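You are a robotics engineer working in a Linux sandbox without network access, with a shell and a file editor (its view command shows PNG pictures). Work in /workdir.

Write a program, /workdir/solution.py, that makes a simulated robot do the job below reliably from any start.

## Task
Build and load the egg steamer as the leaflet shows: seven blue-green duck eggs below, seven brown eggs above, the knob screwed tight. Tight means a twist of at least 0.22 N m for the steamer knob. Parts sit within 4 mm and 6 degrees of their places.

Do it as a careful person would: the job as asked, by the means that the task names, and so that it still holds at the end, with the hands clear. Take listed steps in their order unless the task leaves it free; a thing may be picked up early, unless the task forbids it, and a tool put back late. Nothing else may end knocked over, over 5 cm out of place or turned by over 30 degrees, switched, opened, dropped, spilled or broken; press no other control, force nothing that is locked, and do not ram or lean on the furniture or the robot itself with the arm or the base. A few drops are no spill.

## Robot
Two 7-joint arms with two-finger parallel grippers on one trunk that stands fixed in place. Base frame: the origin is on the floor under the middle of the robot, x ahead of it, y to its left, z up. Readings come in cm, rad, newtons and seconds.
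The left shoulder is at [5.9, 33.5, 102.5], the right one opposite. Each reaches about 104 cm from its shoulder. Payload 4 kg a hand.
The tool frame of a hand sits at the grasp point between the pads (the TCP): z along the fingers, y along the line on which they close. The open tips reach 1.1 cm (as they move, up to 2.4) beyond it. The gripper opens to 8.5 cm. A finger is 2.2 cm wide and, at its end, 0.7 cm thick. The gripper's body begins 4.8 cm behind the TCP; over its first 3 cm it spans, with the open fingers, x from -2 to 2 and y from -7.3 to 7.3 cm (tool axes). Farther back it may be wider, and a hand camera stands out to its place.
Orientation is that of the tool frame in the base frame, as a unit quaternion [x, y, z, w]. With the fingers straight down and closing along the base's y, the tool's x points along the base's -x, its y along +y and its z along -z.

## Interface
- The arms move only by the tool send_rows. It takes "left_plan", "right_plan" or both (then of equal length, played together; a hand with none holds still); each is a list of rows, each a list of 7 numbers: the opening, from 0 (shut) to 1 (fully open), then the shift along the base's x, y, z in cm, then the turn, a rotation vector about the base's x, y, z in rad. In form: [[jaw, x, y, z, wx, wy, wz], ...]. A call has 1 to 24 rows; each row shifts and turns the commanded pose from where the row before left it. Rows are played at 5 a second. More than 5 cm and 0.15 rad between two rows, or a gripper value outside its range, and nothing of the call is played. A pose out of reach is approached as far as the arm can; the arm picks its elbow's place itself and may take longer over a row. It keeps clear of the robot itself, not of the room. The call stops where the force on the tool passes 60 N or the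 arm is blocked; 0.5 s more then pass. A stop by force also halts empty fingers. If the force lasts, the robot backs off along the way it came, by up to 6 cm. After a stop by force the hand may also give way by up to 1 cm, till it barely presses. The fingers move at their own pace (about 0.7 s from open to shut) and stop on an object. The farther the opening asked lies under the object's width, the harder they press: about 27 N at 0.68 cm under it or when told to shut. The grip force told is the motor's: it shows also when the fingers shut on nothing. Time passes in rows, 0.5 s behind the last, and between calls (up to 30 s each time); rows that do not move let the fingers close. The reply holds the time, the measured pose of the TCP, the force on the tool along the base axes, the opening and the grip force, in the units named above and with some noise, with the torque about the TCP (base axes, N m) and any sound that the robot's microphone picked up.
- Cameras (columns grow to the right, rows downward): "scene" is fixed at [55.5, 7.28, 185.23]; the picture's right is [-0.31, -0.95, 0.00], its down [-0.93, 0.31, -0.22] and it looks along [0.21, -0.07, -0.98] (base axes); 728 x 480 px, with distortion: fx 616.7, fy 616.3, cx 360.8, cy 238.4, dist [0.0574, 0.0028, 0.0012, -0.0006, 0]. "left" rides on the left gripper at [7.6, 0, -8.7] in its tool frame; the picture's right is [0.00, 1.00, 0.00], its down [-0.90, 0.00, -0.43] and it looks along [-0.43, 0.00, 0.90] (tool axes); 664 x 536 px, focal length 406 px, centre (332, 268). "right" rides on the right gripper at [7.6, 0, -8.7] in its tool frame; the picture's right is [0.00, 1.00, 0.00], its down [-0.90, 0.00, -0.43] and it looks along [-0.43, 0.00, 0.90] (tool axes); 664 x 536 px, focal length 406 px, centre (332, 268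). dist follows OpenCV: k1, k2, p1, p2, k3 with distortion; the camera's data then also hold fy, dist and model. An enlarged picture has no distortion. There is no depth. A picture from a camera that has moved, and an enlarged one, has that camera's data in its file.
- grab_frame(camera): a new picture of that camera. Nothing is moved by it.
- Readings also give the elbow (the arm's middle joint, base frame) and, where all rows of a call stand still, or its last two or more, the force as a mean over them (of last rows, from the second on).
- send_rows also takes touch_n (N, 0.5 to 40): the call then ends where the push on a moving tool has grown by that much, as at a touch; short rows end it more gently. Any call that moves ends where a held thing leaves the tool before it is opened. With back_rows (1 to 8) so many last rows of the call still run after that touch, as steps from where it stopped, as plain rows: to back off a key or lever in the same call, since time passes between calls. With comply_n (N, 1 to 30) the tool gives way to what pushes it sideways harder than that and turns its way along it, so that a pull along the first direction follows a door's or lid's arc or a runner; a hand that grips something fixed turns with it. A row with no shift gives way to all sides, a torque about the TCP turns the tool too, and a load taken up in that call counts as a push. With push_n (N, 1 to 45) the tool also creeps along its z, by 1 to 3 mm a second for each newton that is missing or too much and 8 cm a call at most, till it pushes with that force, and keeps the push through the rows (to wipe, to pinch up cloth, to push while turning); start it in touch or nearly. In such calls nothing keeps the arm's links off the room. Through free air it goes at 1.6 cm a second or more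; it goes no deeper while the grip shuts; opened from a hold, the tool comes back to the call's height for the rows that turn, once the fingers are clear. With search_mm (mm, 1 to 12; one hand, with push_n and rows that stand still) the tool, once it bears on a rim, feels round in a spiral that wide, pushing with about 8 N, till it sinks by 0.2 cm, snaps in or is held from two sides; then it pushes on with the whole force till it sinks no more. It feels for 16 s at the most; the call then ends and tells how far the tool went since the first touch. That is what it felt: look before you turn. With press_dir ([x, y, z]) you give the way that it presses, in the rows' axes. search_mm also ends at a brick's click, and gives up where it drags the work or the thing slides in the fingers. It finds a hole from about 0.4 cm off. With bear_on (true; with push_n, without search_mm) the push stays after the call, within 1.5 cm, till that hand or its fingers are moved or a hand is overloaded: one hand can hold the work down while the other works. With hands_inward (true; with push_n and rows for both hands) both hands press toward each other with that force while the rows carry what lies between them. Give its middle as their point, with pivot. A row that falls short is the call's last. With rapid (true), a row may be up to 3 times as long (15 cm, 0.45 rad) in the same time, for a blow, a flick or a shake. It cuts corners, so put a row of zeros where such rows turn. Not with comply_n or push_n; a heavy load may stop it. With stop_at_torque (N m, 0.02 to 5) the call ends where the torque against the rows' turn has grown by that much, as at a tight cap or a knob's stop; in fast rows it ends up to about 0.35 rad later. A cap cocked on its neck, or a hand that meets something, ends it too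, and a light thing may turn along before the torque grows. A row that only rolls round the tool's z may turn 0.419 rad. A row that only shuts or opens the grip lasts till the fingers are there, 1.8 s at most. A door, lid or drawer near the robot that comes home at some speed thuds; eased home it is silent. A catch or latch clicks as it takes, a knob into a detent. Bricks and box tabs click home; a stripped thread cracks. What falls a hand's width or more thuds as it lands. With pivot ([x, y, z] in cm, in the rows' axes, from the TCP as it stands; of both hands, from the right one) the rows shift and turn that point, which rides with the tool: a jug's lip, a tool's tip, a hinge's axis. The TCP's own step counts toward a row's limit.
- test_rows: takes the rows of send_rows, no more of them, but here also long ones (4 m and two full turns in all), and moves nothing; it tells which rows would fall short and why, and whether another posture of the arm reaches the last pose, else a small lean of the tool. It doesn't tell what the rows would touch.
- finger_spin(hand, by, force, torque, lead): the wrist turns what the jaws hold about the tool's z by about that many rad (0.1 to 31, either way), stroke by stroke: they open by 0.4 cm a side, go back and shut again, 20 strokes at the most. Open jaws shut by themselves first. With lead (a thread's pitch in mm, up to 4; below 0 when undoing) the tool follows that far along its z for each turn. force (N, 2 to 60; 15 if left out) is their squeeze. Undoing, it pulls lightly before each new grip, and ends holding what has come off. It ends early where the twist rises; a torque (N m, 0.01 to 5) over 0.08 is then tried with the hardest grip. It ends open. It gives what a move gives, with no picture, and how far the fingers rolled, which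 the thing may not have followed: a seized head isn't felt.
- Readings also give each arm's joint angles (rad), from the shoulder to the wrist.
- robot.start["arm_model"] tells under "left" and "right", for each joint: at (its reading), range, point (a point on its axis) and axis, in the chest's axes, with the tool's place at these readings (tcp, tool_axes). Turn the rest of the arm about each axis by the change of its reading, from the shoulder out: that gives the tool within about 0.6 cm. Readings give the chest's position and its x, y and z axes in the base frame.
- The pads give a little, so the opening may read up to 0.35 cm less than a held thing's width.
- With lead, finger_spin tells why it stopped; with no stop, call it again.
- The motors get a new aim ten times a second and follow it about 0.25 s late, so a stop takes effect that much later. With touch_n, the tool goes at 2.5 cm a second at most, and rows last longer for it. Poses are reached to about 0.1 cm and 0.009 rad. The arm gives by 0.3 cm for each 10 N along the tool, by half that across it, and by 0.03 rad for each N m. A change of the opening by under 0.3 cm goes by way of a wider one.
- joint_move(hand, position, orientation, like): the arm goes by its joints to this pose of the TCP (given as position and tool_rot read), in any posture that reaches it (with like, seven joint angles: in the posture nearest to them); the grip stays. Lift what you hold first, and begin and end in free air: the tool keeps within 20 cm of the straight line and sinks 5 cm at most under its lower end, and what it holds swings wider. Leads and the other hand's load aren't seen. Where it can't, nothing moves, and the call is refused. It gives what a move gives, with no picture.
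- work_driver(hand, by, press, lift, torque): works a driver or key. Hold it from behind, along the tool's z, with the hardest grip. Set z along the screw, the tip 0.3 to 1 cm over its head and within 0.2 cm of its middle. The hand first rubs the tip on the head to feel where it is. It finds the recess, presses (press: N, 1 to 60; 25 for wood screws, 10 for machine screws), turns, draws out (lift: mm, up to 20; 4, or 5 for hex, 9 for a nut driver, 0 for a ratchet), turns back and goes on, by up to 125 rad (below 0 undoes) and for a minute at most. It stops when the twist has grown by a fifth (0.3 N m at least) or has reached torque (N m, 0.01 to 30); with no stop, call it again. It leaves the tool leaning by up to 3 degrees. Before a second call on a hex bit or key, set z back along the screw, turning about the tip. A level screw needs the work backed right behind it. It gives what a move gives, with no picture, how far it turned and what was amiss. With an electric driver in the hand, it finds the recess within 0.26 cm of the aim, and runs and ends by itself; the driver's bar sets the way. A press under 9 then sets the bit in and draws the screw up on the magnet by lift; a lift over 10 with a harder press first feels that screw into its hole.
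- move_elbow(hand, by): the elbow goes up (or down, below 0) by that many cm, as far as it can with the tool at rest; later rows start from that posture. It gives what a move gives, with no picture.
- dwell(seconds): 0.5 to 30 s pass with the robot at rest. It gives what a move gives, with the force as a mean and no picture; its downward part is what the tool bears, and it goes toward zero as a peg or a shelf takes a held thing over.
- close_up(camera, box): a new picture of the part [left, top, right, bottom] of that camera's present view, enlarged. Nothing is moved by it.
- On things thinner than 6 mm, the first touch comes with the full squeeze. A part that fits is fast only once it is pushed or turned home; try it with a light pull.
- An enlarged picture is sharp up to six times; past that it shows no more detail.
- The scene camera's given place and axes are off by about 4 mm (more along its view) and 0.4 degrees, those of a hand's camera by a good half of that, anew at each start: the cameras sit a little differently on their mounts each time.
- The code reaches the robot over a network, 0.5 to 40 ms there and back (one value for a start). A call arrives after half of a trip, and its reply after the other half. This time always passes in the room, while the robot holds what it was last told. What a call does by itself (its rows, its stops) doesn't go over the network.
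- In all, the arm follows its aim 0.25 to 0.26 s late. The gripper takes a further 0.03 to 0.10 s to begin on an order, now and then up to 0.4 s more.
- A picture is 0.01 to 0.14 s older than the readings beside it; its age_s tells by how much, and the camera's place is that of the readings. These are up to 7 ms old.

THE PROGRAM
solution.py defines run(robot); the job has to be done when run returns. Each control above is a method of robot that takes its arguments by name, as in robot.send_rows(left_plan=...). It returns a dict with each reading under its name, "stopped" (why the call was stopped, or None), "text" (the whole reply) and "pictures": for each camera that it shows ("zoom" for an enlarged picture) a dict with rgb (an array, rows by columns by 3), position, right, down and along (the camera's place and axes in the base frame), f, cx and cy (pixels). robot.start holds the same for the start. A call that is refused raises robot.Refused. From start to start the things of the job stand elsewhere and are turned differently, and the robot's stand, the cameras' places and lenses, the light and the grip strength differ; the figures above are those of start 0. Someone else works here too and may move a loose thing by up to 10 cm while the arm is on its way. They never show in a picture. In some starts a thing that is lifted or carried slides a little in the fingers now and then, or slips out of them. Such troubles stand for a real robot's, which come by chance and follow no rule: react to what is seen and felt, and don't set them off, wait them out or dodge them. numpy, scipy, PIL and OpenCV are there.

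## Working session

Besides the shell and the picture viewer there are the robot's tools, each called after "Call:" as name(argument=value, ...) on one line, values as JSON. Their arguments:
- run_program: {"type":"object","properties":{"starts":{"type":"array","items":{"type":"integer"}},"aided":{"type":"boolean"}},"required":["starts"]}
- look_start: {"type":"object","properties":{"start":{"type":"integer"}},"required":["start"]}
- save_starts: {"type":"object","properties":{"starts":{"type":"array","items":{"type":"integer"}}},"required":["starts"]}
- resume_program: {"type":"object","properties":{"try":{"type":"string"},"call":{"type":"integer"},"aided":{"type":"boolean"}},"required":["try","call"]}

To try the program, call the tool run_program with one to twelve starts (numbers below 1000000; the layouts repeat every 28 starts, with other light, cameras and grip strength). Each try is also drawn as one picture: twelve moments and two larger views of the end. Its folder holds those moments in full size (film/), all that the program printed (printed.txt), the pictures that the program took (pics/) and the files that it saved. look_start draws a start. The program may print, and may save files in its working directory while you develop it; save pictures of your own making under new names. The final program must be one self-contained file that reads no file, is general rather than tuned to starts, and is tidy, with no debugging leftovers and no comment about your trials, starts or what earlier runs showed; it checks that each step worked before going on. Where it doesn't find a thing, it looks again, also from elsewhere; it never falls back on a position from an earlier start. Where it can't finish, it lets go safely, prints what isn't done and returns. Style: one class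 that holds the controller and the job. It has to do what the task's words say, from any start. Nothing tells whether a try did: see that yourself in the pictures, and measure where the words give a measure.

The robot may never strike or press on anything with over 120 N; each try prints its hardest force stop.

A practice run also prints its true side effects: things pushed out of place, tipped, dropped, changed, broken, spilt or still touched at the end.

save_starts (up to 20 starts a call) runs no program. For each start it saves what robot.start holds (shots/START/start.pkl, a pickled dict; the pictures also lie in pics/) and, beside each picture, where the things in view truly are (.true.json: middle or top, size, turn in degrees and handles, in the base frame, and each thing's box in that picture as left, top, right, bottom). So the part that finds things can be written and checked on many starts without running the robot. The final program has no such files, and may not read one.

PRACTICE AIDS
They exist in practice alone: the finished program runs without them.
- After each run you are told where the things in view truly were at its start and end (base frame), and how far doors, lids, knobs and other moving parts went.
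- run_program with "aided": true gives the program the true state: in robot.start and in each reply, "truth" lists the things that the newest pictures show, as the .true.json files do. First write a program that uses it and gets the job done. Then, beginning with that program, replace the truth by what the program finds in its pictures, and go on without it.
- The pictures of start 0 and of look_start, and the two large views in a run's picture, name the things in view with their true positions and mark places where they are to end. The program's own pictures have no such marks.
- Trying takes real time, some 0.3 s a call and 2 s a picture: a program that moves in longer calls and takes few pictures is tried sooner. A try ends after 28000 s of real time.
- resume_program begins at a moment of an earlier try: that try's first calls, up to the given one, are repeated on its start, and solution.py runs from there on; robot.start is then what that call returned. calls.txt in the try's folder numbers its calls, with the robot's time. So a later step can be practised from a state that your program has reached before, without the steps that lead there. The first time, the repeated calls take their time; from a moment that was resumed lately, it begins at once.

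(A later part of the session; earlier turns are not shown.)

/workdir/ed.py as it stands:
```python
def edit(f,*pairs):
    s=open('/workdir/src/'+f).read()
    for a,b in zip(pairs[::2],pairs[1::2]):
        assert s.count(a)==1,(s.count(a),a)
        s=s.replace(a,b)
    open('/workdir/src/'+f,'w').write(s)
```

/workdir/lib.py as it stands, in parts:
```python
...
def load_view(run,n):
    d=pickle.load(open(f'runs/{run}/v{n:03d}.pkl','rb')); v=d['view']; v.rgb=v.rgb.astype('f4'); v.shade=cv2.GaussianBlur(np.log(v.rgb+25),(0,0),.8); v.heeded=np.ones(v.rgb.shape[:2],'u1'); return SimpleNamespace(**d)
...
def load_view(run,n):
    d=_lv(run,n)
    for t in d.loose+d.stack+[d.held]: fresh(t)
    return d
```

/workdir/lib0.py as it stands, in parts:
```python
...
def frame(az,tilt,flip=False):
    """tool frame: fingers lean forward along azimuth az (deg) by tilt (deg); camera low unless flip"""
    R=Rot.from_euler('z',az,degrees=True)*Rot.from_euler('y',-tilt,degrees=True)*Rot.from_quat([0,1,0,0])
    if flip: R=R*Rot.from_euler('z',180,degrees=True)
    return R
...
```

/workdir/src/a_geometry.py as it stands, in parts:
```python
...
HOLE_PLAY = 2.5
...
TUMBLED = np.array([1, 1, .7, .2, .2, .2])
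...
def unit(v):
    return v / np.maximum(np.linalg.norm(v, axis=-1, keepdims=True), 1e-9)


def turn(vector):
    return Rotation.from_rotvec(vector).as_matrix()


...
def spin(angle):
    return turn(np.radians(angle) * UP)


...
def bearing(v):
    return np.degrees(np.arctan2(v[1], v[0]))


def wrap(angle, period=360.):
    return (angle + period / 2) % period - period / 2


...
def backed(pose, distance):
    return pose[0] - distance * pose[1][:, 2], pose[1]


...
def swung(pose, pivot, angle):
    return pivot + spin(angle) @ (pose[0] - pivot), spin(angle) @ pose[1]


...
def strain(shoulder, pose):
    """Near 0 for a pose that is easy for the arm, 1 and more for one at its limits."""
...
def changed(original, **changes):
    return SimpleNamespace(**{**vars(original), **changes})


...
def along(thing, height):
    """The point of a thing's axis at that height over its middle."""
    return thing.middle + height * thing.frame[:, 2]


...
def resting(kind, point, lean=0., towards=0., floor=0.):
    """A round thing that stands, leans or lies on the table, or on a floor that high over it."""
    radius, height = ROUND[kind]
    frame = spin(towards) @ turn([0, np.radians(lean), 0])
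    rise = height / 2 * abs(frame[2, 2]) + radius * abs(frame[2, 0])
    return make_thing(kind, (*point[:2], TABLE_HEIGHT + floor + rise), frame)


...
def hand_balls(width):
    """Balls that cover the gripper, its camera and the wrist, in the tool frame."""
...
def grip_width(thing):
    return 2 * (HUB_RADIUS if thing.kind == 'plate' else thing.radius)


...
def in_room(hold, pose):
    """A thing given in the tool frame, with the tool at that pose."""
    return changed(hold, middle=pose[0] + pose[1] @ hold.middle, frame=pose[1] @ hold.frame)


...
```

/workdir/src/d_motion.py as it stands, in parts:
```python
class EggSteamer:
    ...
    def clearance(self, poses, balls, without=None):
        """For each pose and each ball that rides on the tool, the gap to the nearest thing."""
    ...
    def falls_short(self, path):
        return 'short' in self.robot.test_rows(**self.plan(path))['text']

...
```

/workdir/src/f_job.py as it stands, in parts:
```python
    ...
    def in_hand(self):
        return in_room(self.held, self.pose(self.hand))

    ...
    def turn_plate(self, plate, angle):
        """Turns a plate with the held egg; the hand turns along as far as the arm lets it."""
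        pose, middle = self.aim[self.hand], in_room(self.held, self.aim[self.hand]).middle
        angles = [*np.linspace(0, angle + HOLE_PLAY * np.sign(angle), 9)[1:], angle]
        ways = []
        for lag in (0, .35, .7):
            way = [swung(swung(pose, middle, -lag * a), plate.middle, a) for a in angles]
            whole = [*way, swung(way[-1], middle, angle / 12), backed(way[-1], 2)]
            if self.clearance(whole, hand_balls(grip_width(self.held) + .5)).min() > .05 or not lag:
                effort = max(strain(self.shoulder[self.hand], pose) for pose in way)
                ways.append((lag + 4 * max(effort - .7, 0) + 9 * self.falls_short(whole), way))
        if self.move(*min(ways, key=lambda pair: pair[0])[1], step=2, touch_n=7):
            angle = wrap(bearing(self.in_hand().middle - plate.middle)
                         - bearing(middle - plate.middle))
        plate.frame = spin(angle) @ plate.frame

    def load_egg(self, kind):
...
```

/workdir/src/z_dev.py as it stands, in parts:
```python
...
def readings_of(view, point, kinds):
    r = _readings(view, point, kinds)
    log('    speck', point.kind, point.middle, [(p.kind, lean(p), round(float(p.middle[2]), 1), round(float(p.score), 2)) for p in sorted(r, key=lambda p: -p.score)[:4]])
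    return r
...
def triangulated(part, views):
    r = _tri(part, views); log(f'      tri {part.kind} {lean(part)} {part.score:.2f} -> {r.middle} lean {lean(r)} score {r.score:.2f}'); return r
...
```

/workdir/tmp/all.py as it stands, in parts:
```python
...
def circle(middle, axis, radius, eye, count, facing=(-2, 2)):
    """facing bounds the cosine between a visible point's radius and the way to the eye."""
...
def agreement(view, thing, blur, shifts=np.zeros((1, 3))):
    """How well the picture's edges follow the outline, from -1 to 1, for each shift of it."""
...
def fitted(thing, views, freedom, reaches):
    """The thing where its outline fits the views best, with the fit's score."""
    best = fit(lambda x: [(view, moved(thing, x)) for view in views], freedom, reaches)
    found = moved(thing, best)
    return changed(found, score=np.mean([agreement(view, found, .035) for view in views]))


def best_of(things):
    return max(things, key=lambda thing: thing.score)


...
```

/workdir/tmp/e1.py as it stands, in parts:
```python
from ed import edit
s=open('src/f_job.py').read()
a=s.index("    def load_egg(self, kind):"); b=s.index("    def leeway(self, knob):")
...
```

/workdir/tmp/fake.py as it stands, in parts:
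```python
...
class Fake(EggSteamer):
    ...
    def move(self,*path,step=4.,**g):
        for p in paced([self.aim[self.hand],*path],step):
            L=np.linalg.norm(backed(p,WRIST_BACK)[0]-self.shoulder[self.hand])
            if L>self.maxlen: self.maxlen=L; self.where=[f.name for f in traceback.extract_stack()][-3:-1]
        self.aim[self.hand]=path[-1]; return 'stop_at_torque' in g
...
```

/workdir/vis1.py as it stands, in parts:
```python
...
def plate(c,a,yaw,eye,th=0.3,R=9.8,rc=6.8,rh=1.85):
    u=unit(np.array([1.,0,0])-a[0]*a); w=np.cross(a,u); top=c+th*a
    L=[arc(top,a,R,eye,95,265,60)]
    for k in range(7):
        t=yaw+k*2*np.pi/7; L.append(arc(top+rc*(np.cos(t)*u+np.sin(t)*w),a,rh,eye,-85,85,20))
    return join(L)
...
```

```bash
cd /workdir; cat src/d_motion.py src/z_dev.py; cat lib.py; cat tmp/fake.py
```

```text
class EggSteamer:
    """Controls both arms and does the job. A step that fails raises RuntimeError."""

    def __init__(self, robot):
        self.robot = robot
        self.state = dict(robot.start)
        self.aim = {hand: self.pose(hand) for hand in SIDES}
        self.jaw = dict.fromkeys(SIDES, OPEN)
        self.arms = {hand: dict(robot.start['arm_model'][hand], chest=robot.start['chest position'])
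                     for hand in SIDES}
        self.shoulder = {hand: arm_at(arm, arm['at'])[0][1] for hand, arm in self.arms.items()}
        self.cameras = {hand: carried(make_view(robot.start['pictures'][hand]),
                                      (-position @ rotation, rotation.T))
                        for hand, (position, rotation) in self.aim.items()}
        self.mounts = {hand: np.zeros(6) for hand in SIDES}
        self.wound = dict.fromkeys(SIDES, 0.)
        self.stack, self.loose, self.room = [], [], np.zeros(MAP.shape[:2])
        self.bounds = dict.fromkeys(SIDES, PARKED['left'][1] + 15)
        self.calibrated = self.surveyed = self.tight = False
        self.hand, self.held, self.source = 'left', None, None
        self.chosen, self.shunned = self.aim['left'], []

    # ------------------------------------------------------------ moving

    def call(self, control, **arguments):
        self.state.update(getattr(self.robot, control)(**arguments))

    def pose(self, hand):
        return (np.array(self.state[hand + '_position']),
                Rotation.from_quat(self.state[hand + '_tool_rot']).as_matrix())

    def joints(self, hand):
        return np.array(self.state[hand + '_joint angles'])

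    def plan(self, poses):
        """The rows that take the working hand through the poses, as a control's argument."""
        legs = zip([self.aim[self.hand], *poses], poses)
        return {self.hand + '_plan': [
            np.r_[self.jaw[self.hand] / OPEN, b[0] - a[0], turn_between(a[1], b[1])].tolist()
            for a, b in legs]}

    def move(self, *path, step=4., **guard):
        """Moves the working hand along a path; tells whether a guard stopped it on the way."""
        poses = paced([self.aim[self.hand], *path], step)
        for first in range(0, len(poses), 24):
            part = poses[first:first + 24]
            self.call('send_rows', **self.plan(part), **guard)
            reached = self.pose(self.hand)
            astray = (np.linalg.norm(reached[0] - part[-1][0]) > 1
                      or np.linalg.norm(turn_between(reached[1], part[-1][1])) > .1)
            gave_way = self.state['stopped'] or astray or 'comply_n' in guard
            self.aim[self.hand] = reached if gave_way else part[-1]
            self.check_hold()
            if self.state['stopped'] and guard:
                return True
            if self.state['stopped'] or astray:
                raise RuntimeError(f'the {self.hand} hand did not get where it was sent')
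        return False

    def grip(self, width):
        self.jaw[self.hand] = np.clip(width, 0, OPEN)
        self.call('send_rows', **self.plan([self.aim[self.hand]]))

    def correct_aim(self):
        """In free air: takes half of the hand's offset from its aim to last, or more if large."""
        (position, rotation), aim = self.pose(self.hand), self.aim[self.hand]
        share = np.interp(np.linalg.norm(position - aim[0]), (.35, .7), (.5, 1))
        self.aim[self.hand] = (aim[0] + share * (position - aim[0]),
                               turn(share * turn_between(aim[1], rotation)) @ aim[1])

    def check_hold(self):
        if self.held and abs(self.state[self.hand + '_gripper_width'] + .1
                             - grip_width(self.held)) > .3:
            raise RuntimeError(f'the {self.held.kind} is not properly in the fingers')

    def all_loose(self, *kinds):
        return [thing for thing in self.loose if thing.kind in kinds]

    def things(self):
        return self.loose + self.stack + [egg for part in self.stack for egg in eggs_of(part)]

    def clearance(self, poses, balls, without=None):
        """For each pose and each ball that rides on the tool, the gap to the nearest thing."""
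        balls = at_poses(balls, poses)
        gap = np.min([balls[:, 2] - TABLE_HEIGHT + .2, self.bounds['left'] - balls[:, 1],
                      self.bounds['right'] + balls[:, 1]], axis=0) - balls[:, 3]
        for thing in self.things():
            if thing is not without:
                gap = np.minimum(gap, gaps(balls, thing))
        return gap.reshape(len(poses), -1)

    def rating(self, hand, poses, jaw, without=None, margin=.05):
        """The cost of working through these poses; infinite if they are too tight or too far."""
        effort = max(strain(self.shoulder[hand], pose) for pose in poses)
        if effort > 1:
            return np.inf
        gap = self.clearance(poses, hand_balls(jaw), without)
        crowding = np.exp(-gap.min(0).clip(0) / .3).sum() + 4 * np.exp(-gap.min() / .15)
        return effort + crowding if gap.min() > margin else np.inf

    def routes(self, goal):
        """Clear ways for the working hand to a pose, the best first."""
        start, balls, rated = self.aim[self.hand], hand_balls(self.jaw[self.hand]), []
        if self.held:
            balls = np.vstack([balls, balls_of(self.held)])
        least = min(self.clearance([start, goal], balls).min() - .1, .8)
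        for lift, pull in product((0, 3, 6, 10, 15, 21), (0, 7, 14)):
            path = arch(start, goal, lift, pull, self.wound[self.hand])
            gap = self.clearance(path, balls).min(1)
            effort = max(strain(self.shoulder[self.hand], pose) for pose in path)
            if gap.min() > least:
                tight = np.sum(np.maximum(2.5 - gap, 0) ** 2)
                rated.append((tight + 8 * max(effort - .6, 0) + (lift + pull) / 5, path))
        return [path for _, path in sorted(rated, key=lambda pair: pair[0])]

    def overruns(self, path):
        """Whether a path is likely to take a joint to its end."""
        arm = self.arms[self.hand]
        angles = list(postures(arm, self.joints(self.hand), path))
        return (np.abs(angles) > np.array(arm['range'])[:, 1]).any()

    def elbow_run(self, path):
        """How many poses of a path can be passed before the elbow may swing too far out or down.

        Its place is the less certain, the more the wrist turns and the nearer joints are to an end.
        """
        hand, arm, now = self.hand, self.arms[self.hand], self.joints(self.hand)
        angles = np.array([now, *postures(arm, now, path)])
        elbows = np.array([arm_at(arm, posture)[0][3] for posture in angles[1:]])
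        cramped = (np.abs(angles) > np.array(arm['range'])[:, 1] - .45)[1:, [0, 2, 4, 5, 6]].any(1)
        doubt = np.cumsum(3 * cramped + 2 * np.abs(np.diff(angles, axis=0))[:, 4:].max(1))
        excess = np.maximum(SIDES[hand] * elbows[:, 1] + doubt + ELBOW_RADIUS - self.bounds[hand],
                            TABLE_HEIGHT + 26 - elbows[:, 2])
        return np.append(excess > max(excess[0] + .5, 0), True).argmax()

    def follow(self, path):
        """Moves along a path, and raises the elbow where needed; tells whether it got through."""
        while path:
            if self.elbow_run(path) < len(path):
                self.call('move_elbow', hand=self.hand, by=25)
            count = self.elbow_run(path)
            if count < min(3, len(path)):
                return False
            self.move(*path[:count])
            path = path[count:]
        return True

    def falls_short(self, path):
        return 'short' in self.robot.test_rows(**self.plan(path))['text']

    def travel(self, goal):
        """Brings the working hand to a pose past all things; tells whether there was a way."""
        self.correct_aim()
        for path in sorted(self.routes(goal)[:5], key=self.overruns)[:3]:
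            if not self.falls_short(path[1::2]):
                if not self.follow(path):
                    return False
                self.wound[self.hand] = tool_angles(goal[1])[0]
                self.correct_aim()
                return True
        return False

    def is_parked(self, hand):
        return np.linalg.norm(self.pose(hand)[0] - PARKED[hand]) < 1

    def is_twisted(self, hand, limit):
        """Whether an arm is bent back at the shoulder, or that far (rad) from the easy posture."""
        angles = self.joints(hand)
        return angles[1] < 0 or np.abs(angles - EASY_JOINTS).max() > limit

    def is_wound_up(self):
        """Whether the working wrist is turned over, or so far that it has no room left to work."""
        roll, bend, twist = self.joints(self.hand)[4:]
        return abs(roll) > (1.45 if bend < -.2 else 2.8) or abs(twist) > 2.8

    def eased(self, pose):
        """The pose, turned a little if a joint of the working arm is at its end."""
        arm, angles = self.arms[self.hand], self.joints(self.hand)
        limits = np.array(arm['range'])[:, 1] - .1
        now, then = (arm_at(arm, q)[2][1] for q in (angles, angles.clip(-limits, limits)))
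        return pose[0], then @ now.T @ pose[1]

    def untwist(self, pose, like=EASY_JOINTS):
        """Brings the working hand to a pose by its joints; tells whether the arm found a way."""
        try:
            self.call('joint_move', hand=self.hand, position=pose[0].tolist(), like=like,
                      orientation=Rotation.from_matrix(pose[1]).as_quat().tolist())
        except self.robot.Refused:
            return False
        self.aim[self.hand], self.wound[self.hand] = self.pose(self.hand), 0.
        return True

    def park(self, hand):
        """Takes a hand out of the way, into an easy posture."""
        self.hand, goal = hand, (PARKED[hand], tool_frame(0, 0))
        x, _, z = self.aim[hand][0]
        if not self.is_parked(hand) and (x > 50 or z < 100) and not self.travel(goal):
            self.move(raised(self.aim[hand], max(104 - z, 0)))
        if (self.is_twisted(hand, 1) or not self.is_parked(hand)) and not self.untwist(goal):
            halfway = [*EASY_JOINTS[:4], *(self.joints(hand)[4:] * [1, .3, 1]).tolist()]
            self.untwist(arm_at(self.arms[hand], halfway)[2], halfway)
            if not (self.untwist(goal) or self.travel(goal)):
                raise RuntimeError(f'the {hand} hand cannot be parked')

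    def drawbacks(self, hand, pose):
        """The cost of a pose that puts the elbow near the table's side, or that led to trouble."""
        wrist, elbow = backed(pose, WRIST_BACK)[0], backed(pose, WRIST_BACK + FOREARM)[0]
        sprawl = max(SIDES[hand] * elbow[1] + 3 * ELBOW_RADIUS - self.bounds[hand], 0)
        repeats = sum(np.linalg.norm(backed(other, WRIST_BACK)[0] - wrist) < 2.5
                      for other in self.shunned)
        return sprawl / 12 + .7 * repeats

    def go_to_best(self, options):
        """Travels to the cheapest option that can be reached, if need be from a fresh posture."""
        options = sorted((option for option in options if option.cost < np.inf),
                         key=lambda option: option.cost + self.drawbacks(option.hand, option.pose))
        for afresh, option in product((False, True), options[:8]):
            for hand in SIDES:
                twisted = not self.held and self.is_twisted(hand, 1.9)
                if (afresh or twisted or hand != option.hand) and not self.is_parked(hand):
                    self.park(hand)
            self.hand, self.chosen = option.hand, option.pose
            self.jaw[self.hand] = getattr(option, 'jaw', self.jaw[self.hand])
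            if self.travel(option.pose):
                return option
        raise RuntimeError('no pose for this step can be reached')



# ======== development only ========
import pickle, time, os
np.set_printoptions(precision=2, suppress=True, linewidth=200)
_log = None
def log(*a):
    global _log
    _log = _log or open('log.txt', 'w')
    print(*a, file=_log, flush=True)
def wrapm(name, after=None, before=None):
    f = getattr(EggSteamer, name)
    def g(self, *a, **k):
        if before: before(self, *a, **k)
        r = f(self, *a, **k)
        if after: after(self, r, *a, **k)
        return r
    setattr(EggSteamer, name, g)
def lean(t): return round(float(np.degrees(np.arccos(min(1, abs(t.frame[2, 2]))))), 1)
def _call(self, r, control, **k):
    self.n = getattr(self, 'n', 0) + 1
    s, h = self.state, self.hand
    if control == 'dwell' and k['seconds'] == .5:
        d = np.linalg.norm(self.pose(h)[0] - self._p[0]), np.degrees(np.linalg.norm(turn_between(self.pose(h)[1], self._p[1])))
        if d[0] > .03 or d[1] > .08: log(f'  settled {d[0]:.2f} cm {d[1]:.2f} deg')
        return
    if control in ('close_up', 'grab_frame'): log(f"  t={s['t']} {control} {k.get('camera')}"); return
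    extra = {a: b for a, b in k.items() if not a.endswith('_plan') and a not in ('position', 'orientation', 'like')}
    n = len(k.get(h + '_plan', []))
    notes = [(l[:40] if 'touch_n' in k else l[:400]) for l in s['text'].split('\n') if not l.startswith(('t:', 'left_', 'right_', 'chest', 'truth', 'left joints', 'right joints'))]
    log(f"  t={s['t']} {control[:5]} {h[0]} n={n} {np.array(s[h+'_position'])} {tool_angles(self.pose(h)[1]).round()} F{s[h+'_wrist_force']} T{s[h+'_wrist_torque']} w{s[h+'_gripper_width']} g{s[h+'_grip_force']} q{np.round(s[h+'_joint angles'],1)} e{np.round(s[h+'_elbow'])}", extra or '', notes or '')
wrapm('call', _call, lambda self, *a, **k: setattr(self, '_p', self.pose(self.hand)))
def _look(self, view, balls=None):
    self.nv = getattr(self, 'nv', 0) + 1
    if SAVE_VIEWS:
        pickle.dump(dict(view=changed(view, rgb=view.rgb.astype('u1'), shade=None, fields={}), loose=self.loose, stack=self.stack, held=self.held, pose=self.pose(self.hand), balls=balls, t=self.state['t']), open(f'v{self.nv:03d}.pkl', 'wb'))
    log(f'  view {self.nv}')
wrapm('look', _look)
def show_truth(self, names=('',)):
    for t in self.state.get('truth') or []:
        if any(n in t['name'] for n in names): log('    T', t['name'], t['centre'], 'yaw', t['yaw'], 'tilt', t['tilt'])
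_locate = locate
def locate(*a, **k):
    global LAST
    LAST = _locate(*a, **k); return LAST
def _find(self, found, thing, view, span, *a, **k):
    log(f'    find {thing.kind} score {found.score:.2f} at {found.middle} d {found.middle - thing.middle} turn {np.degrees(turn_between(thing.frame, found.frame))}')
wrapm('find', _find)
def _survey(self, r, kinds):
    log('survey', self.bounds, self.mounts)
    for t in self.stack + self.loose: log(f'    S {t.kind} {t.middle} yaw {bearing(t.frame[:, 2 if is_lying(t) else 0]):.0f} lean {lean(t)} score {t.score:.2f}')
wrapm('survey', _survey)
_readings = readings_of
def readings_of(view, point, kinds):
    r = _readings(view, point, kinds)
    log('    speck', point.kind, point.middle, [(p.kind, lean(p), round(float(p.middle[2]), 1), round(float(p.score), 2)) for p in sorted(r, key=lambda p: -p.score)[:4]])
    return r
_tri = triangulated
def triangulated(part, views):
    r = _tri(part, views); log(f'      tri {part.kind} {lean(part)} {part.score:.2f} -> {r.middle} lean {lean(r)} score {r.score:.2f}'); return r
wrapm('read_part', lambda self, r, s: log('    read', s.middle, [(p.kind, p.middle, lean(p), round(float(p.score), 2)) for p in r]))
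wrapm('resistance', lambda self, r, k: log(f'    resist {r:.3f}'))
wrapm('travel', lambda self, r, goal: r or log('    NO WAY', self.hand, goal[0], tool_angles(goal[1])))
SAVE_VIEWS = True
def _review(self, r, view):
    log(f'    hold {self.held.kind} {self._h0.middle} score {LAST.score:.2f} -> d {self.held.middle - self._h0.middle} turn {np.degrees(turn_between(self._h0.frame, self.held.frame))}')
wrapm('review_hold', _review, lambda self, view: setattr(self, '_h0', self.held))
def _best(self, o, options, **k):
    if hasattr(o, 'hold'): log(f"    grasp {o.thing.kind} {o.hand} cost {o.cost:.2f} jaw {o.jaw:.1f} hold {o.hold.middle} tilt {np.degrees(np.arccos(-o.hold.frame[2,2])):.0f} of {sum(p.cost < np.inf for p in options)}")
    if hasattr(o, 'offset'): log(f"    offset {o.offset} cost {o.cost:.2f}")
wrapm('go_to_best', _best)
def _step(self, *a):
    k = len(STEPS) - len(self.to_do())
    log(f"STEP {self.to_do()[0]} {k} t={self.state['t']} wall={time.time() - T0:.0f} call={self.robot.count}")
    light = lambda v: changed(v, rgb=None, shade=None, fields={})
    d = dict(vars(self), robot=self.robot.count, state={a: b for a, b in self.state.items() if a not in ('pictures', 'truth')}, cameras={n: light(v) for n, v in self.cameras.items()})
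    pickle.dump(d, open(f'state_{k}_{self.robot.count}.pkl', 'wb'))
    self._kind = self.to_do()[0]
    if k >= STOP_AT_STEP: raise SystemExit
class Counting:
    def __init__(self, robot, count=0): self._r, self.count, self.start, self.Refused = robot, count, robot.start, robot.Refused
    def __getattr__(self, name):
        def f(**k):
            self.count += 1
            return getattr(self._r, name)(**k)
        return f
RESUME = None
STOP_AT_STEP = 99
def run(robot):
    if RESUME:
        import base64, zlib
        job = EggSteamer.__new__(EggSteamer); vars(job).update(pickle.loads(zlib.decompress(base64.b64decode(RESUME))))
        job.robot = Counting(robot, job.robot); job.state.update(robot.start)
    else: job = EggSteamer(Counting(robot))
    show_truth(job)
    try: job.do_job()
    except SystemExit: print('stopped for development')
    log('END')
    if 'truth' in robot.start:
        job.call('grab_frame', camera='scene'); show_truth(job)
def _after(self, r, *a):
    if 'truth' in self.robot.start and self.to_do()[:1] != (self._kind,):
        self.call('grab_frame', camera='scene'); show_truth(self)
for _n in ('thread', 'load_egg', 'start_knob', 'tighten_knob'): wrapm(_n, _after, _step)
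def _safe(self):
    import traceback, sys
    log('TROUBLE', traceback.format_exc().strip().split('\n')[-1], 'last fit', LAST.kind, LAST.middle, round(float(LAST.score), 2), [f.name for f in traceback.extract_tb(sys.exc_info()[2]) if f.name != 'g'])
    if STOP_AT_TROUBLE: raise SystemExit
wrapm('make_safe', None, _safe)
T0 = time.time()
STOP_AT_TROUBLE = False
def _moved(self, r, *path, **k):
    d = self.pose(self.hand)[0] - path[-1][0]
    if not r and np.linalg.norm(d) > .25 and 'comply_n' not in k:
        import traceback
        log('    OFF', round(float(np.linalg.norm(d)), 2), d, [f.name for f in traceback.extract_stack() if f.name != 'g'][-3:-1])
wrapm('move', _moved)
wrapm('is_wound_up', lambda self, r: r and log('    WOUND', self.held and self.held.kind, self.joints(self.hand)))

wrapm('falls_short', lambda self, r, path: r and log('    SHORT', len(path), path[-1][0], tool_angles(path[-1][1])))
import glob,os,pickle,json,time
_here=os.path.dirname(os.path.abspath(__file__))
open(_here+'/tmp/all.py','w').write(''.join(open(_f).read() for _f in sorted(glob.glob(_here+'/src/[a-w]_*.py')))); exec(compile(open(_here+'/tmp/all.py').read(),_here+'/tmp/all.py','exec'))
np.set_printoptions(precision=2,suppress=True,linewidth=170)
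from off import start_pic,start_truth
def load_pic(f):
    j=json.load(open(f[:-4]+'.json')); j['rgb']=cv2.imread(f)[...,::-1].copy(); return j
def overlay(view,things,scale=2,text=True):
    im=cv2.resize(np.clip(view.rgb,0,255).astype('u1')[...,::-1],None,fx=scale,fy=scale,interpolation=cv2.INTER_CUBIC)
    for t in things:
        _,px,_,seen=traced(view,t)
        for p,s in zip(px,seen):
            if s: cv2.circle(im,tuple(np.clip((p+.5)*scale*8-4,-1e5,1e5).astype(int).tolist()),8,(255,0,255),-1,cv2.LINE_AA,3)
        if text: cv2.putText(im,f'{t.kind[:5]} {t.score:.2f}',tuple(np.clip(project(view,t.middle)*scale,-1e5,1e5).astype(int).tolist()),0,.4,(0,255,255),1,cv2.LINE_AA)
    return im
def load_view(run,n):
    d=pickle.load(open(f'runs/{run}/v{n:03d}.pkl','rb')); v=d['view']; v.rgb=v.rgb.astype('f4'); v.shade=cv2.GaussianBlur(np.log(v.rgb+25),(0,0),.8); v.heeded=np.ones(v.rgb.shape[:2],'u1'); return SimpleNamespace(**d)
def sheet(ims,cols,out='tmp/m1.png',w=620):
    ims=[cv2.resize(i,None,fx=min(w/i.shape[1],w*.81/i.shape[0]),fy=min(w/i.shape[1],w*.81/i.shape[0]),interpolation=cv2.INTER_AREA) for i in ims]
    h=max(i.shape[0] for i in ims); M=np.zeros((h*((len(ims)+cols-1)//cols),w*cols,3),'u1')
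    for k,i in enumerate(ims): M[k//cols*h:k//cols*h+i.shape[0],k%cols*w:k%cols*w+i.shape[1]]=i
    cv2.imwrite(out,M)
def fresh(t):
    if t is not None and not hasattr(t,'endwise'): t.endwise=False
    if t is not None and not hasattr(t,'loader'): t.loader=None
    return t
def load_job(run,k):
    job=EggSteamer.__new__(EggSteamer); vars(job).update(pickle.load(open(sorted(glob.glob(f'runs/{run}/state_{k}_*'))[0],'rb')))
    for t in job.loose+job.stack: fresh(t)
    return job
_lv=load_view
def load_view(run,n):
    d=_lv(run,n)
    for t in d.loose+d.stack+[d.held]: fresh(t)
    return d
import sys, copy, traceback, re
from lib import *
def layouts():
    out={}
    for f in sorted(glob.glob('runs/0[3-9]*/state_0_*.pkl')):
        s=int(re.search(r'start(\d+)',f).group(1)); run=f.split('/')[1]
        if s%28 not in out or out[s%28].split('/')[1]!=run: out[s%28]=f
    return out
class Refused(Exception): pass
class Fake(EggSteamer):
    def __init__(self,f):
        vars(self).update(pickle.load(open(f,'rb'))); self.robot=self; self.Refused=Refused
        self.shunned=[]; self.chosen=self.aim['left']; self.notes=[]; self.maxlen=0
        for t in self.loose+self.stack: fresh(t)
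        for h in SIDES: self.aim[h]=(PARKED[h].copy(),tool_frame(0,0)); self.wound[h]=0.
    def pose(self,h): return self.aim[h]
    def test_rows(self,**k): return {'text':''}
    def call(self,*a,**k): pass
    def move(self,*path,step=4.,**g):
        for p in paced([self.aim[self.hand],*path],step):
            L=np.linalg.norm(backed(p,WRIST_BACK)[0]-self.shoulder[self.hand])
            if L>self.maxlen: self.maxlen=L; self.where=[f.name for f in traceback.extract_stack()][-3:-1]
        self.aim[self.hand]=path[-1]; return 'stop_at_torque' in g
    def grip(self,w): self.jaw[self.hand]=np.clip(w,0,OPEN); self.state[self.hand+'_gripper_width']=3.54 if not self.held else grip_width(self.held)
    def check_hold(self):
        if self.held: self.state[self.hand+'_gripper_width']=grip_width(self.held)
    def overruns(self,p): return False
    def elbow_run(self,p): return len(p)
    def is_twisted(self,*a): return False
    def is_wound_up(self): return False
    def eased(self,p): return p
    def untwist(self,pose,like=None): self.aim[self.hand]=pose; self.wound[self.hand]=0.; return True
    def look(self,b=None): return None
    def find(self,t,*a,**k): return changed(t)
    def review_hold(self,v): pass
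    def survey(self,k): pass
    def resistance(self,k): return .5
    def lower(self,height,step,**g):
        if self.held.kind not in EGG_IN_TRAY: height=max(height,top(self.stack[1])-.5 if self.held.kind=='knob' else self.seat_height())
        return EggSteamer.lower(self,height,step,**g)
    def move_aside(self,p): self.notes.append('aside'); return EggSteamer.move_aside(self,p)
    def pick(self,o):
        EggSteamer.pick(self,o); self.notes.append(f"{self.hand[0]}{np.degrees(np.arccos(-self.held.frame[2,2])):.0f}")
    def step(self):
        kind=self.to_do()[0]; self.notes=[]; self.maxlen=0; ok=True
        try: self.do_step()
        except (RuntimeError,ValueError) as e:
            ok=False; self.notes.append('FAIL '+str(e)+str([f.name for f in traceback.extract_tb(sys.exc_info()[2])][2:]))
        return ok,f"{kind[:5]}:{','.join(self.notes)}"+(f" LEN {self.maxlen:.1f} {self.where}" if self.maxlen>72.4 else '')
    def skip(self):
        kind=self.to_do()[0]; t=max(self.all_loose(kind),key=lambda t:t.middle[1]); self.loose=[o for o in self.loose if o is not t]
        if kind in EGG_IN_TRAY: p=self.top_disc(); p.loader='left' if kind=='duck egg' else 'right'; s=SIDES[p.loader]; n=len(p.eggs)+1; p.eggs={(s*(i+1))%7:kind for i in range(n)}; p.frame=spin(bearing(p.middle-self.shoulder[p.loader])-10*s+180)
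        else: self.stack.append(make_thing(kind,(*self.stack[1].middle[:2],self.seat_height()+t.height/2),spin(np.random.uniform(0,360))))
    def shift(self,d):
        for t in self.loose+self.stack: t.middle=t.middle+[*d,0]
        self.room=np.roll(self.room,np.rint(np.array(d)/MAP_STEP).astype(int),(0,1))
if __name__=='__main__':
    L=layouts(); print(sorted(L))
    for a in sys.argv[1:]:
        n,dx,dy=map(int,a.split(',')); j=Fake(L[n]); j.shift((dx,dy)); t0=time.time(); out=[]
        while j.to_do():
            ok,s=j.step(); out.append(s)
            if not ok: break
        print(a,j.stack[0].middle[:2],f'{time.time()-t0:.0f}s',' '.join(out),flush=True)
```

```bash
cd /workdir; cat > tmp/e_1.py <<'EOF'
from ed import edit
edit('f_job.py', '''        pose, middle = self.aim[self.hand], in_room(self.held, self.aim[self.hand]).middle
        angles = [*np.linspace(0, angle + HOLE_PLAY * np.sign(angle), 9)[1:], angle]
        ways = []
        for lag in (0, .35, .7):
            way = [swung(swung(pose, middle, -lag * a), plate.middle, a) for a in angles]
            whole = [*way, swung(way[-1], middle, angle / 12), backed(way[-1], 2)]
            if self.clearance(whole, hand_balls(grip_width(self.held) + .5)).min() > .05 or not lag:
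                effort = max(strain(self.shoulder[self.hand], pose) for pose in way)
                ways.append((lag + 4 * max(effort - .7, 0) + 9 * self.falls_short(whole), way))
        if self.move(*min(ways, key=lambda pair: pair[0])[1], step=2, touch_n=7):
            angle = wrap(bearing(self.in_hand().middle - plate.middle)
                         - bearing(middle - plate.middle))
        plate.frame = spin(angle) @ plate.frame
''', '''        pose, balls, ways = self.aim[self.hand], hand_balls(grip_width(self.held) + .5), []
        start = in_room(self.held, pose).middle
        for share, lag in product((1, .75, .5), (0, .35, .7)):
            angles = np.linspace(0, share * angle + HOLE_PLAY * np.sign(angle), 9)[1:]
            way = [swung(swung(pose, start, -lag * a), plate.middle, a)
                   for a in (*angles, share * angle)]
            beyond = [swung(way[-1], way[-1][0], angle / 12), backed(way[-1], 2)]
            if not lag or self.clearance(way + beyond, balls).min() > .05:
                effort = max(strain(self.shoulder[self.hand], pose) for pose in way)
                ways.append((lag + 4 * max(effort - .7, 0) - 8 * share, way, beyond))
        ways.sort(key=lambda entry: entry[0])
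        self.move(*next((way for _, way, beyond in ways if not self.falls_short(way + beyond)),
                        ways[0][1]), step=2, touch_n=7)
        end = in_room(self.held, self.aim[self.hand]).middle
        plate.frame = spin(bearing(end - plate.middle) - bearing(start - plate.middle)) @ plate.frame
''', '''"""Turns a plate with the held egg; the hand turns along as far as the arm lets it."""''', '''"""Turns a plate with the held egg, and the hand along with it, as far as the arm can."""''')
EOF
./py tmp/e_1.py; awk 'length>100' src/[a-w]_*.py; export OMP_NUM_THREADS=1; for a in 27,0,0 21,0,0 26,0,0 0,0,0; do ./py tmp/fake.py $a | tail -1 & done; wait; nproc
```

```text
        plate.frame = spin(bearing(end - plate.middle) - bearing(start - plate.middle)) @ plate.frame
27,0,0 [91.73 -4.24] 68s short:r52 plate:l52 duck :l42 duck :l42 duck :l42 duck :l42 duck :l42 duck :l42 duck :l42 long :r52 plate:r52 hen e:r35 hen e:r35 hen e:r35 hen e:r35 hen e:r35 hen e:r35 hen e:r35 sleev:l52 knob:r55 tight:
0,0,0 [85.23  3.13] 74s short:r52 plate:l52 duck :l35 duck :l35 duck :l35 duck :l35 duck :l35 duck :l35 duck :l35 long :r52 plate:r52 hen e:r35 hen e:r35 hen e:r35 hen e:r35 hen e:r35 hen e:r35 hen e:r35 sleev:r52 knob:l45 tight:
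26,0,0 [86.57 -3.24] 75s short:r52 plate:l52 duck :l35 duck :l35 duck :l35 duck :l35 duck :l35 duck :l35 duck :l35 long :l52 plate:r52 hen e:r35 hen e:r35 hen e:r35 hen e:r35 hen e:r35 hen e:r35 hen e:r35 sleev:l52 knob:aside,FAIL no pose for this step can be reached['start_knob', 'take_part', 'move_aside', 'move_aside', 'pick', 'pick', 'go_to_best']
21,0,0 [85.8   5.86] 76s short:r52 plate:l52 duck :l35 duck :l35 duck :l35 duck :l35 duck :l35 duck :l35 duck :l35 long :l52 plate:r52 hen e:r35 hen e:r35 hen e:r35 hen e:r35 hen e:r35 hen e:r35 hen e:r35 sleev:r52 knob:aside,r30,r45 tight:
1
```

```bash
cd /workdir; grep -n "def turn_plate" -A 22 src/f_job.py
```

```text
244:    def turn_plate(self, plate, angle):
245-        """Turns a plate with the held egg, and the hand along with it, as far as the arm can."""
246-        pose, balls, ways = self.aim[self.hand], hand_balls(grip_width(self.held) + .5), []
247-        start = in_room(self.held, pose).middle
248-        for share, lag in product((1, .75, .5), (0, .35, .7)):
249-            angles = np.linspace(0, share * angle + HOLE_PLAY * np.sign(angle), 9)[1:]
250-            way = [swung(swung(pose, start, -lag * a), plate.middle, a)
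251-                   for a in (*angles, share * angle)]
252-            beyond = [swung(way[-1], way[-1][0], angle / 12), backed(way[-1], 2)]
253-            if not lag or self.clearance(way + beyond, balls).min() > .05:
254-                effort = max(strain(self.shoulder[self.hand], pose) for pose in way)
255-                ways.append((lag + 4 * max(effort - .7, 0) - 8 * share, way, beyond))
256-        ways.sort(key=lambda entry: entry[0])
257-        self.move(*next((way for _, way, beyond in ways if not self.falls_short(way + beyond)),
258-                        ways[0][1]), step=2, touch_n=7)
259-        end = in_room(self.held, self.aim[self.hand]).middle
260-        plate.frame = spin(bearing(end - plate.middle) - bearing(start - plate.middle)) @ plate.frame
261-
262-    def load_egg(self, kind):
263-        """Stands an egg in a near hole of the top plate and turns the next hole near with it."""
264-        plate, lower_plate = self.top_disc(), self.stack[3]
265-        self.take_egg(kind, plate)
266-        hand, side, index = self.hand, SIDES[self.hand], self.near_holes(plate)[0]
```

```bash
cd /workdir; cat > tmp/e_1.py <<'EOF'
from ed import edit
edit('f_job.py', '''        end = in_room(self.held, self.aim[self.hand]).middle
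        plate.frame = spin(bearing(end - plate.middle) - bearing(start - plate.middle)) @ plate.frame
''', '''        end = in_room(self.held, self.aim[self.hand]).middle
        turned = bearing(end - plate.middle) - bearing(start - plate.middle)
        plate.frame = spin(turned) @ plate.frame
''')
EOF
./py tmp/e_1.py; awk 'length>100' src/[a-w]_*.py; ./mk
cat > tmp/t_k.py <<'EOF'
from lib import *
import lib
_outline=lib.outline
STEP=[False]
def outline2(thing, eye):
    o=_outline(thing, eye)
    if thing.kind=='knob' and STEP[0]:
        axis=thing.frame[:,2]; slope=unit(eye-thing.middle)@axis
        o=np.vstack([o,circle(along(thing,.42),axis,thing.radius,eye,32,(.35 if slope<.8 else 2,2))])
    return o
lib.outline=outline2
def lean(t): return round(float(np.degrees(np.arccos(min(1, abs(t.frame[2, 2]))))), 1)
def tipped(part, views):
    shifts = np.array(list(product(np.arange(-.75, .8, .15), repeat=3)))
    trials = [changed(part, frame=spin(towards) @ turn([0, np.radians(l), 0])) for l, towards in product((15, 32), range(0, 360, 20))]
    scores = np.array([sum(agreement(view, trial, .1, shifts) for view in views) for trial in trials])
    rough = [changed(trials[k], middle=part.middle + shifts[scores[k].argmax()]) for k in np.argsort(-scores.max(1))[:4]]
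    return best_of([fitted(trial, views, TUMBLED, [.2,.15,.1]) for trial in rough])
def s(t): return f'{t.middle} lean {lean(t)} to {bearing(t.frame[:,2]):.0f} sc {t.score:.2f}'
print('true 70.56,-16.98,75.48 lean 31 to -28')
for a,b in ((11,12),(26,27),(42,43)):
    views=[load_view('058_start54',n).view for n in (a,b)]
    for st in (False,True):
        STEP[0]=st
        place=resting('unknown',(70.5,-17))
        rs=readings_of(views[0],place,['knob'])[:5]
        ps=[triangulated(p,views) for p in rs]
        best=best_of(ps); t0=time.time()
        print(a,b,st,s(best),'->',s(tipped(best,views)),f'{time.time()-t0:.1f}s',flush=True)
EOF
OMP_NUM_THREADS=1 nohup ./py tmp/t_k.py > tmp/t_k.out 2>&1 &
```

```text
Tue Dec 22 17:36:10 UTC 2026
```

Call:
run_program(starts=[27,83,111], aided=true)

```text
start 27: the program ran to its end; ended at 1267 s after 749 calls; force stops 0; side effects: none; picture: runs/059_start27/film.png
truly, at the start (base frame, cm): steamer foot middle [91.6, -4.1, 83.1], turned -113.0 degrees; short spacer middle [63.1, -8.5, 75.1], turned -37.0 degrees; duck egg middle [68.1, 30.8, 77.8], turned 9.0 degrees; duck egg middle [68.1, 24.6, 77.8], turned -9.0 degrees; duck egg middle [68.1, 18.4, 77.8], turned 9.0 degrees; duck egg middle [68.1, 12.2, 77.8], turned 24.0 degrees; duck egg middle [73.7, 27.7, 77.9], turned 6.0 degrees; duck egg middle [73.7, 21.5, 77.8], turned 180.0 degrees; duck egg middle [73.7, 15.3, 77.9], turned -6.0 degrees; egg plate middle [92.8, 25.9, 75.0], turned -84.0 degrees; long spacer middle [62.0, 18.5, 76.7], turned 179.0 degrees; hen egg middle [66.1, -24.5, 77.4], turned 88.0 degrees; hen egg middle [65.9, -30.7, 77.5], turned -44.0 degrees; hen egg middle [65.8, -36.9, 77.5], turned 41.0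 degrees; hen egg middle [65.6, -43.1, 77.4], turned -148.0 degrees; hen egg middle [71.6, -27.8, 77.5], turned 18.0 degrees
truly, at the end (base frame, cm): steamer foot middle [91.5, -4.1, 83.1], turned -113.0 degrees; short spacer middle [91.6, -4.1, 75.9], turned -25.0 degrees; duck egg middle [97.1, -0.2, 78.7], turned -50.0 degrees; duck egg middle [98.0, -6.0, 78.7], turned -125.0 degrees; duck egg middle [94.1, -10.4, 78.7], turned -123.0 degrees; duck egg middle [91.9, 2.7, 78.8], turned 103.0 degrees; duck egg middle [86.5, 0.5, 78.7], turned -15.0 degrees; duck egg middle [84.8, -5.1, 78.7], turned -108.0 degrees; duck egg middle [88.2, -10.0, 78.7], turned -49.0 degrees; egg plate middle [91.5, -4.1, 78.0], turned 176.0 degrees; long spacer middle [91.6, -4.1, 81.7], turned 24.0 degrees; hen egg middle [88.2, -9.9, 85.8], turned -134.0 degrees; hen egg middle [94.1, -10.3, 85.8], turned 30.0 degrees; hen egg middle [97.1, -0.2, 85.8], turned 18.0 degrees; hen egg middle [92.0, 2.8, 85.8], turned 19.0 degrees; hen egg middle [98.0, -6.0, 85.8], turned -48.0 degrees
Setback: the plate is not properly in the fingers.
The steamer is built.

start 83: the program ran to its end; ended at 1469 s after 812 calls; force stops 0; side effects: none; picture: runs/059_start83/film.png
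truly, at the start (base frame, cm): steamer foot middle [91.6, -4.1, 83.1], turned -113.0 degrees; short spacer middle [63.1, -8.5, 75.1], turned -37.0 degrees; duck egg middle [68.1, 30.8, 77.8], turned 9.0 degrees; duck egg middle [68.1, 24.6, 77.8], turned -9.0 degrees; duck egg middle [68.1, 18.4, 77.8], turned 9.0 degrees; duck egg middle [68.1, 12.2, 77.8], turned 24.0 degrees; duck egg middle [73.7, 27.7, 77.9], turned 6.0 degrees; duck egg middle [73.7, 21.5, 77.8], turned 180.0 degrees; duck egg middle [73.7, 15.3, 77.9], turned -6.0 degrees; egg plate middle [92.8, 25.9, 75.0], turned -84.0 degrees; long spacer middle [62.0, 18.5, 76.7], turned 179.0 degrees; hen egg middle [66.1, -24.5, 77.4], turned 88.0 degrees; hen egg middle [65.9, -30.7, 77.5], turned -44.0 degrees; hen egg middle [65.8, -36.9, 77.5], turned 41.0 degrees; hen egg middle [65.6, -43.1, 77.4], turned -148.0 degrees; hen egg middle [71.6, -27.8, 77.5], turned 18.0 degrees
truly, at the end (base frame, cm): steamer foot middle [91.6, -4.1, 83.1], turned -113.0 degrees; short spacer middle [91.6, -4.2, 75.9], turned -17.0 degrees; duck egg middle [97.0, 0.0, 78.7], turned -67.0 degrees; duck egg middle [98.2, -5.8, 78.7], turned -120.0 degrees; duck egg middle [94.4, -10.3, 78.7], turned -145.0 degrees; duck egg middle [91.8, 2.6, 78.8], turned 44.0 degrees; duck egg middle [86.4, 0.2, 78.7], turned 4.0 degrees; duck egg middle [84.9, -5.5, 78.8], turned 32.0 degrees; duck egg middle [88.4, -10.2, 78.7], turned -78.0 degrees; egg plate middle [91.6, -4.1, 78.0], turned 178.0 degrees; long spacer middle [91.6, -4.2, 81.7], turned 72.0 degrees; hen egg middle [88.4, -10.1, 85.8], turned -155.0 degrees; hen egg middle [94.3, -10.3, 85.8], turned -149.0 degrees; hen egg middle [91.8, 2.7, 85.8],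 turned 151.0 degrees; hen egg middle [97.0, 0.0, 85.9], turned 157.0 degrees; hen egg middle [98.1, -5.8, 85.8], turned 35.0 degrees
Setback: the plate does not reach its seat.
Setback: the right hand did not get where it was sent.
The steamer is built.

start 111: the program ran to its end; ended at 1202 s after 695 calls; force stops 0; side effects: none; picture: runs/059_start111/film.png
truly, at the start (base frame, cm): steamer foot middle [91.6, -4.1, 83.1], turned -113.0 degrees; short spacer middle [63.1, -8.5, 75.1], turned -37.0 degrees; duck egg middle [68.1, 30.8, 77.8], turned 9.0 degrees; duck egg middle [68.1, 24.6, 77.8], turned -9.0 degrees; duck egg middle [68.1, 18.4, 77.8], turned 9.0 degrees; duck egg middle [68.1, 12.2, 77.8], turned 24.0 degrees; duck egg middle [73.7, 27.7, 77.9], turned 6.0 degrees; duck egg middle [73.7, 21.5, 77.8], turned 180.0 degrees; duck egg middle [73.7, 15.3, 77.9], turned -6.0 degrees; egg plate middle [92.8, 25.9, 75.0], turned -84.0 degrees; long spacer middle [62.0, 18.5, 76.7], turned 179.0 degrees; hen egg middle [66.1, -24.5, 77.4], turned 88.0 degrees; hen egg middle [65.9, -30.7, 77.5], turned -44.0 degrees; hen egg middle [65.8, -36.9, 77.5], turned 41.0 degrees; hen egg middle [65.6, -43.1, 77.4], turned -148.0 degrees; hen egg middle [71.6, -27.8, 77.5], turned 18.0 degrees
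truly, at the end (base frame, cm): steamer foot middle [91.6, -4.1, 83.1], turned -113.0 degrees; duck egg middle [94.4, -10.3, 78.7], turned 171.0 degrees; duck egg middle [91.7, 2.7, 78.7], turned -112.0 degrees; duck egg middle [86.3, 0.3, 78.7], turned -11.0 degrees; duck egg middle [84.9, -5.5, 78.7], turned 6.0 degrees; egg plate middle [91.5, -4.1, 78.0], turned 179.0 degrees; long spacer middle [91.6, -4.1, 81.7], turned 69.0 degrees; hen egg middle [93.4, -10.7, 85.8], turned -4.0 degrees; hen egg middle [97.9, -6.8, 85.9], turned 66.0 degrees; hen egg middle [87.1, 1.0, 85.8], turned 96.0 degrees; hen egg middle [92.8, 2.6, 85.8], turned 153.0 degrees; hen egg middle [97.6, -0.9, 85.8], turned 26.0 degrees; hen egg middle [84.8, -4.4, 85.8], turned -110.0 degrees; hen egg middle [87.6, -9.6, 85.8], turned -84.0 degrees; egg plate middle [91.6, -4.1, 85.5], turned -87.0 degrees; grip sleeve middle [91.6, -4.1, 88.7], turned -180.0 degrees
The steamer is built.
```

```bash
cd /workdir; cat tmp/t_k.out
```

```text
true 70.56,-16.98,75.48 lean 31 to -28
11 12 False [ 70.64 -17.06  74.67] lean 5.4 to -159 sc 0.50 -> [ 70.52 -16.89  75.3 ] lean 20.8 to -32 sc 0.58 0.4s
11 12 True [ 70.64 -17.06  74.67] lean 5.4 to -159 sc 0.50 -> [ 70.66 -16.87  74.86] lean 11.4 to 162 sc 0.47 0.4s
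26 27 False [ 70.85 -16.75  74.51] lean 12.4 to -139 sc 0.46 -> [ 70.44 -16.97  75.4 ] lean 20.5 to -35 sc 0.59 0.5s
26 27 True [ 70.85 -16.7   74.63] lean 28.2 to -148 sc 0.51 -> [ 71.09 -16.94  74.21] lean 27.2 to -178 sc 0.48 0.4s
42 43 False [ 70.42 -16.91  75.15] lean 0.0 to 140 sc 0.42 -> [ 70.48 -16.96  75.38] lean 20.5 to -29 sc 0.62 0.4s
42 43 True [ 70.88 -16.75  74.69] lean 34.6 to -152 sc 0.46 -> [ 71.12 -16.83  74.3 ] lean 32.0 to -162 sc 0.53 0.5s
```

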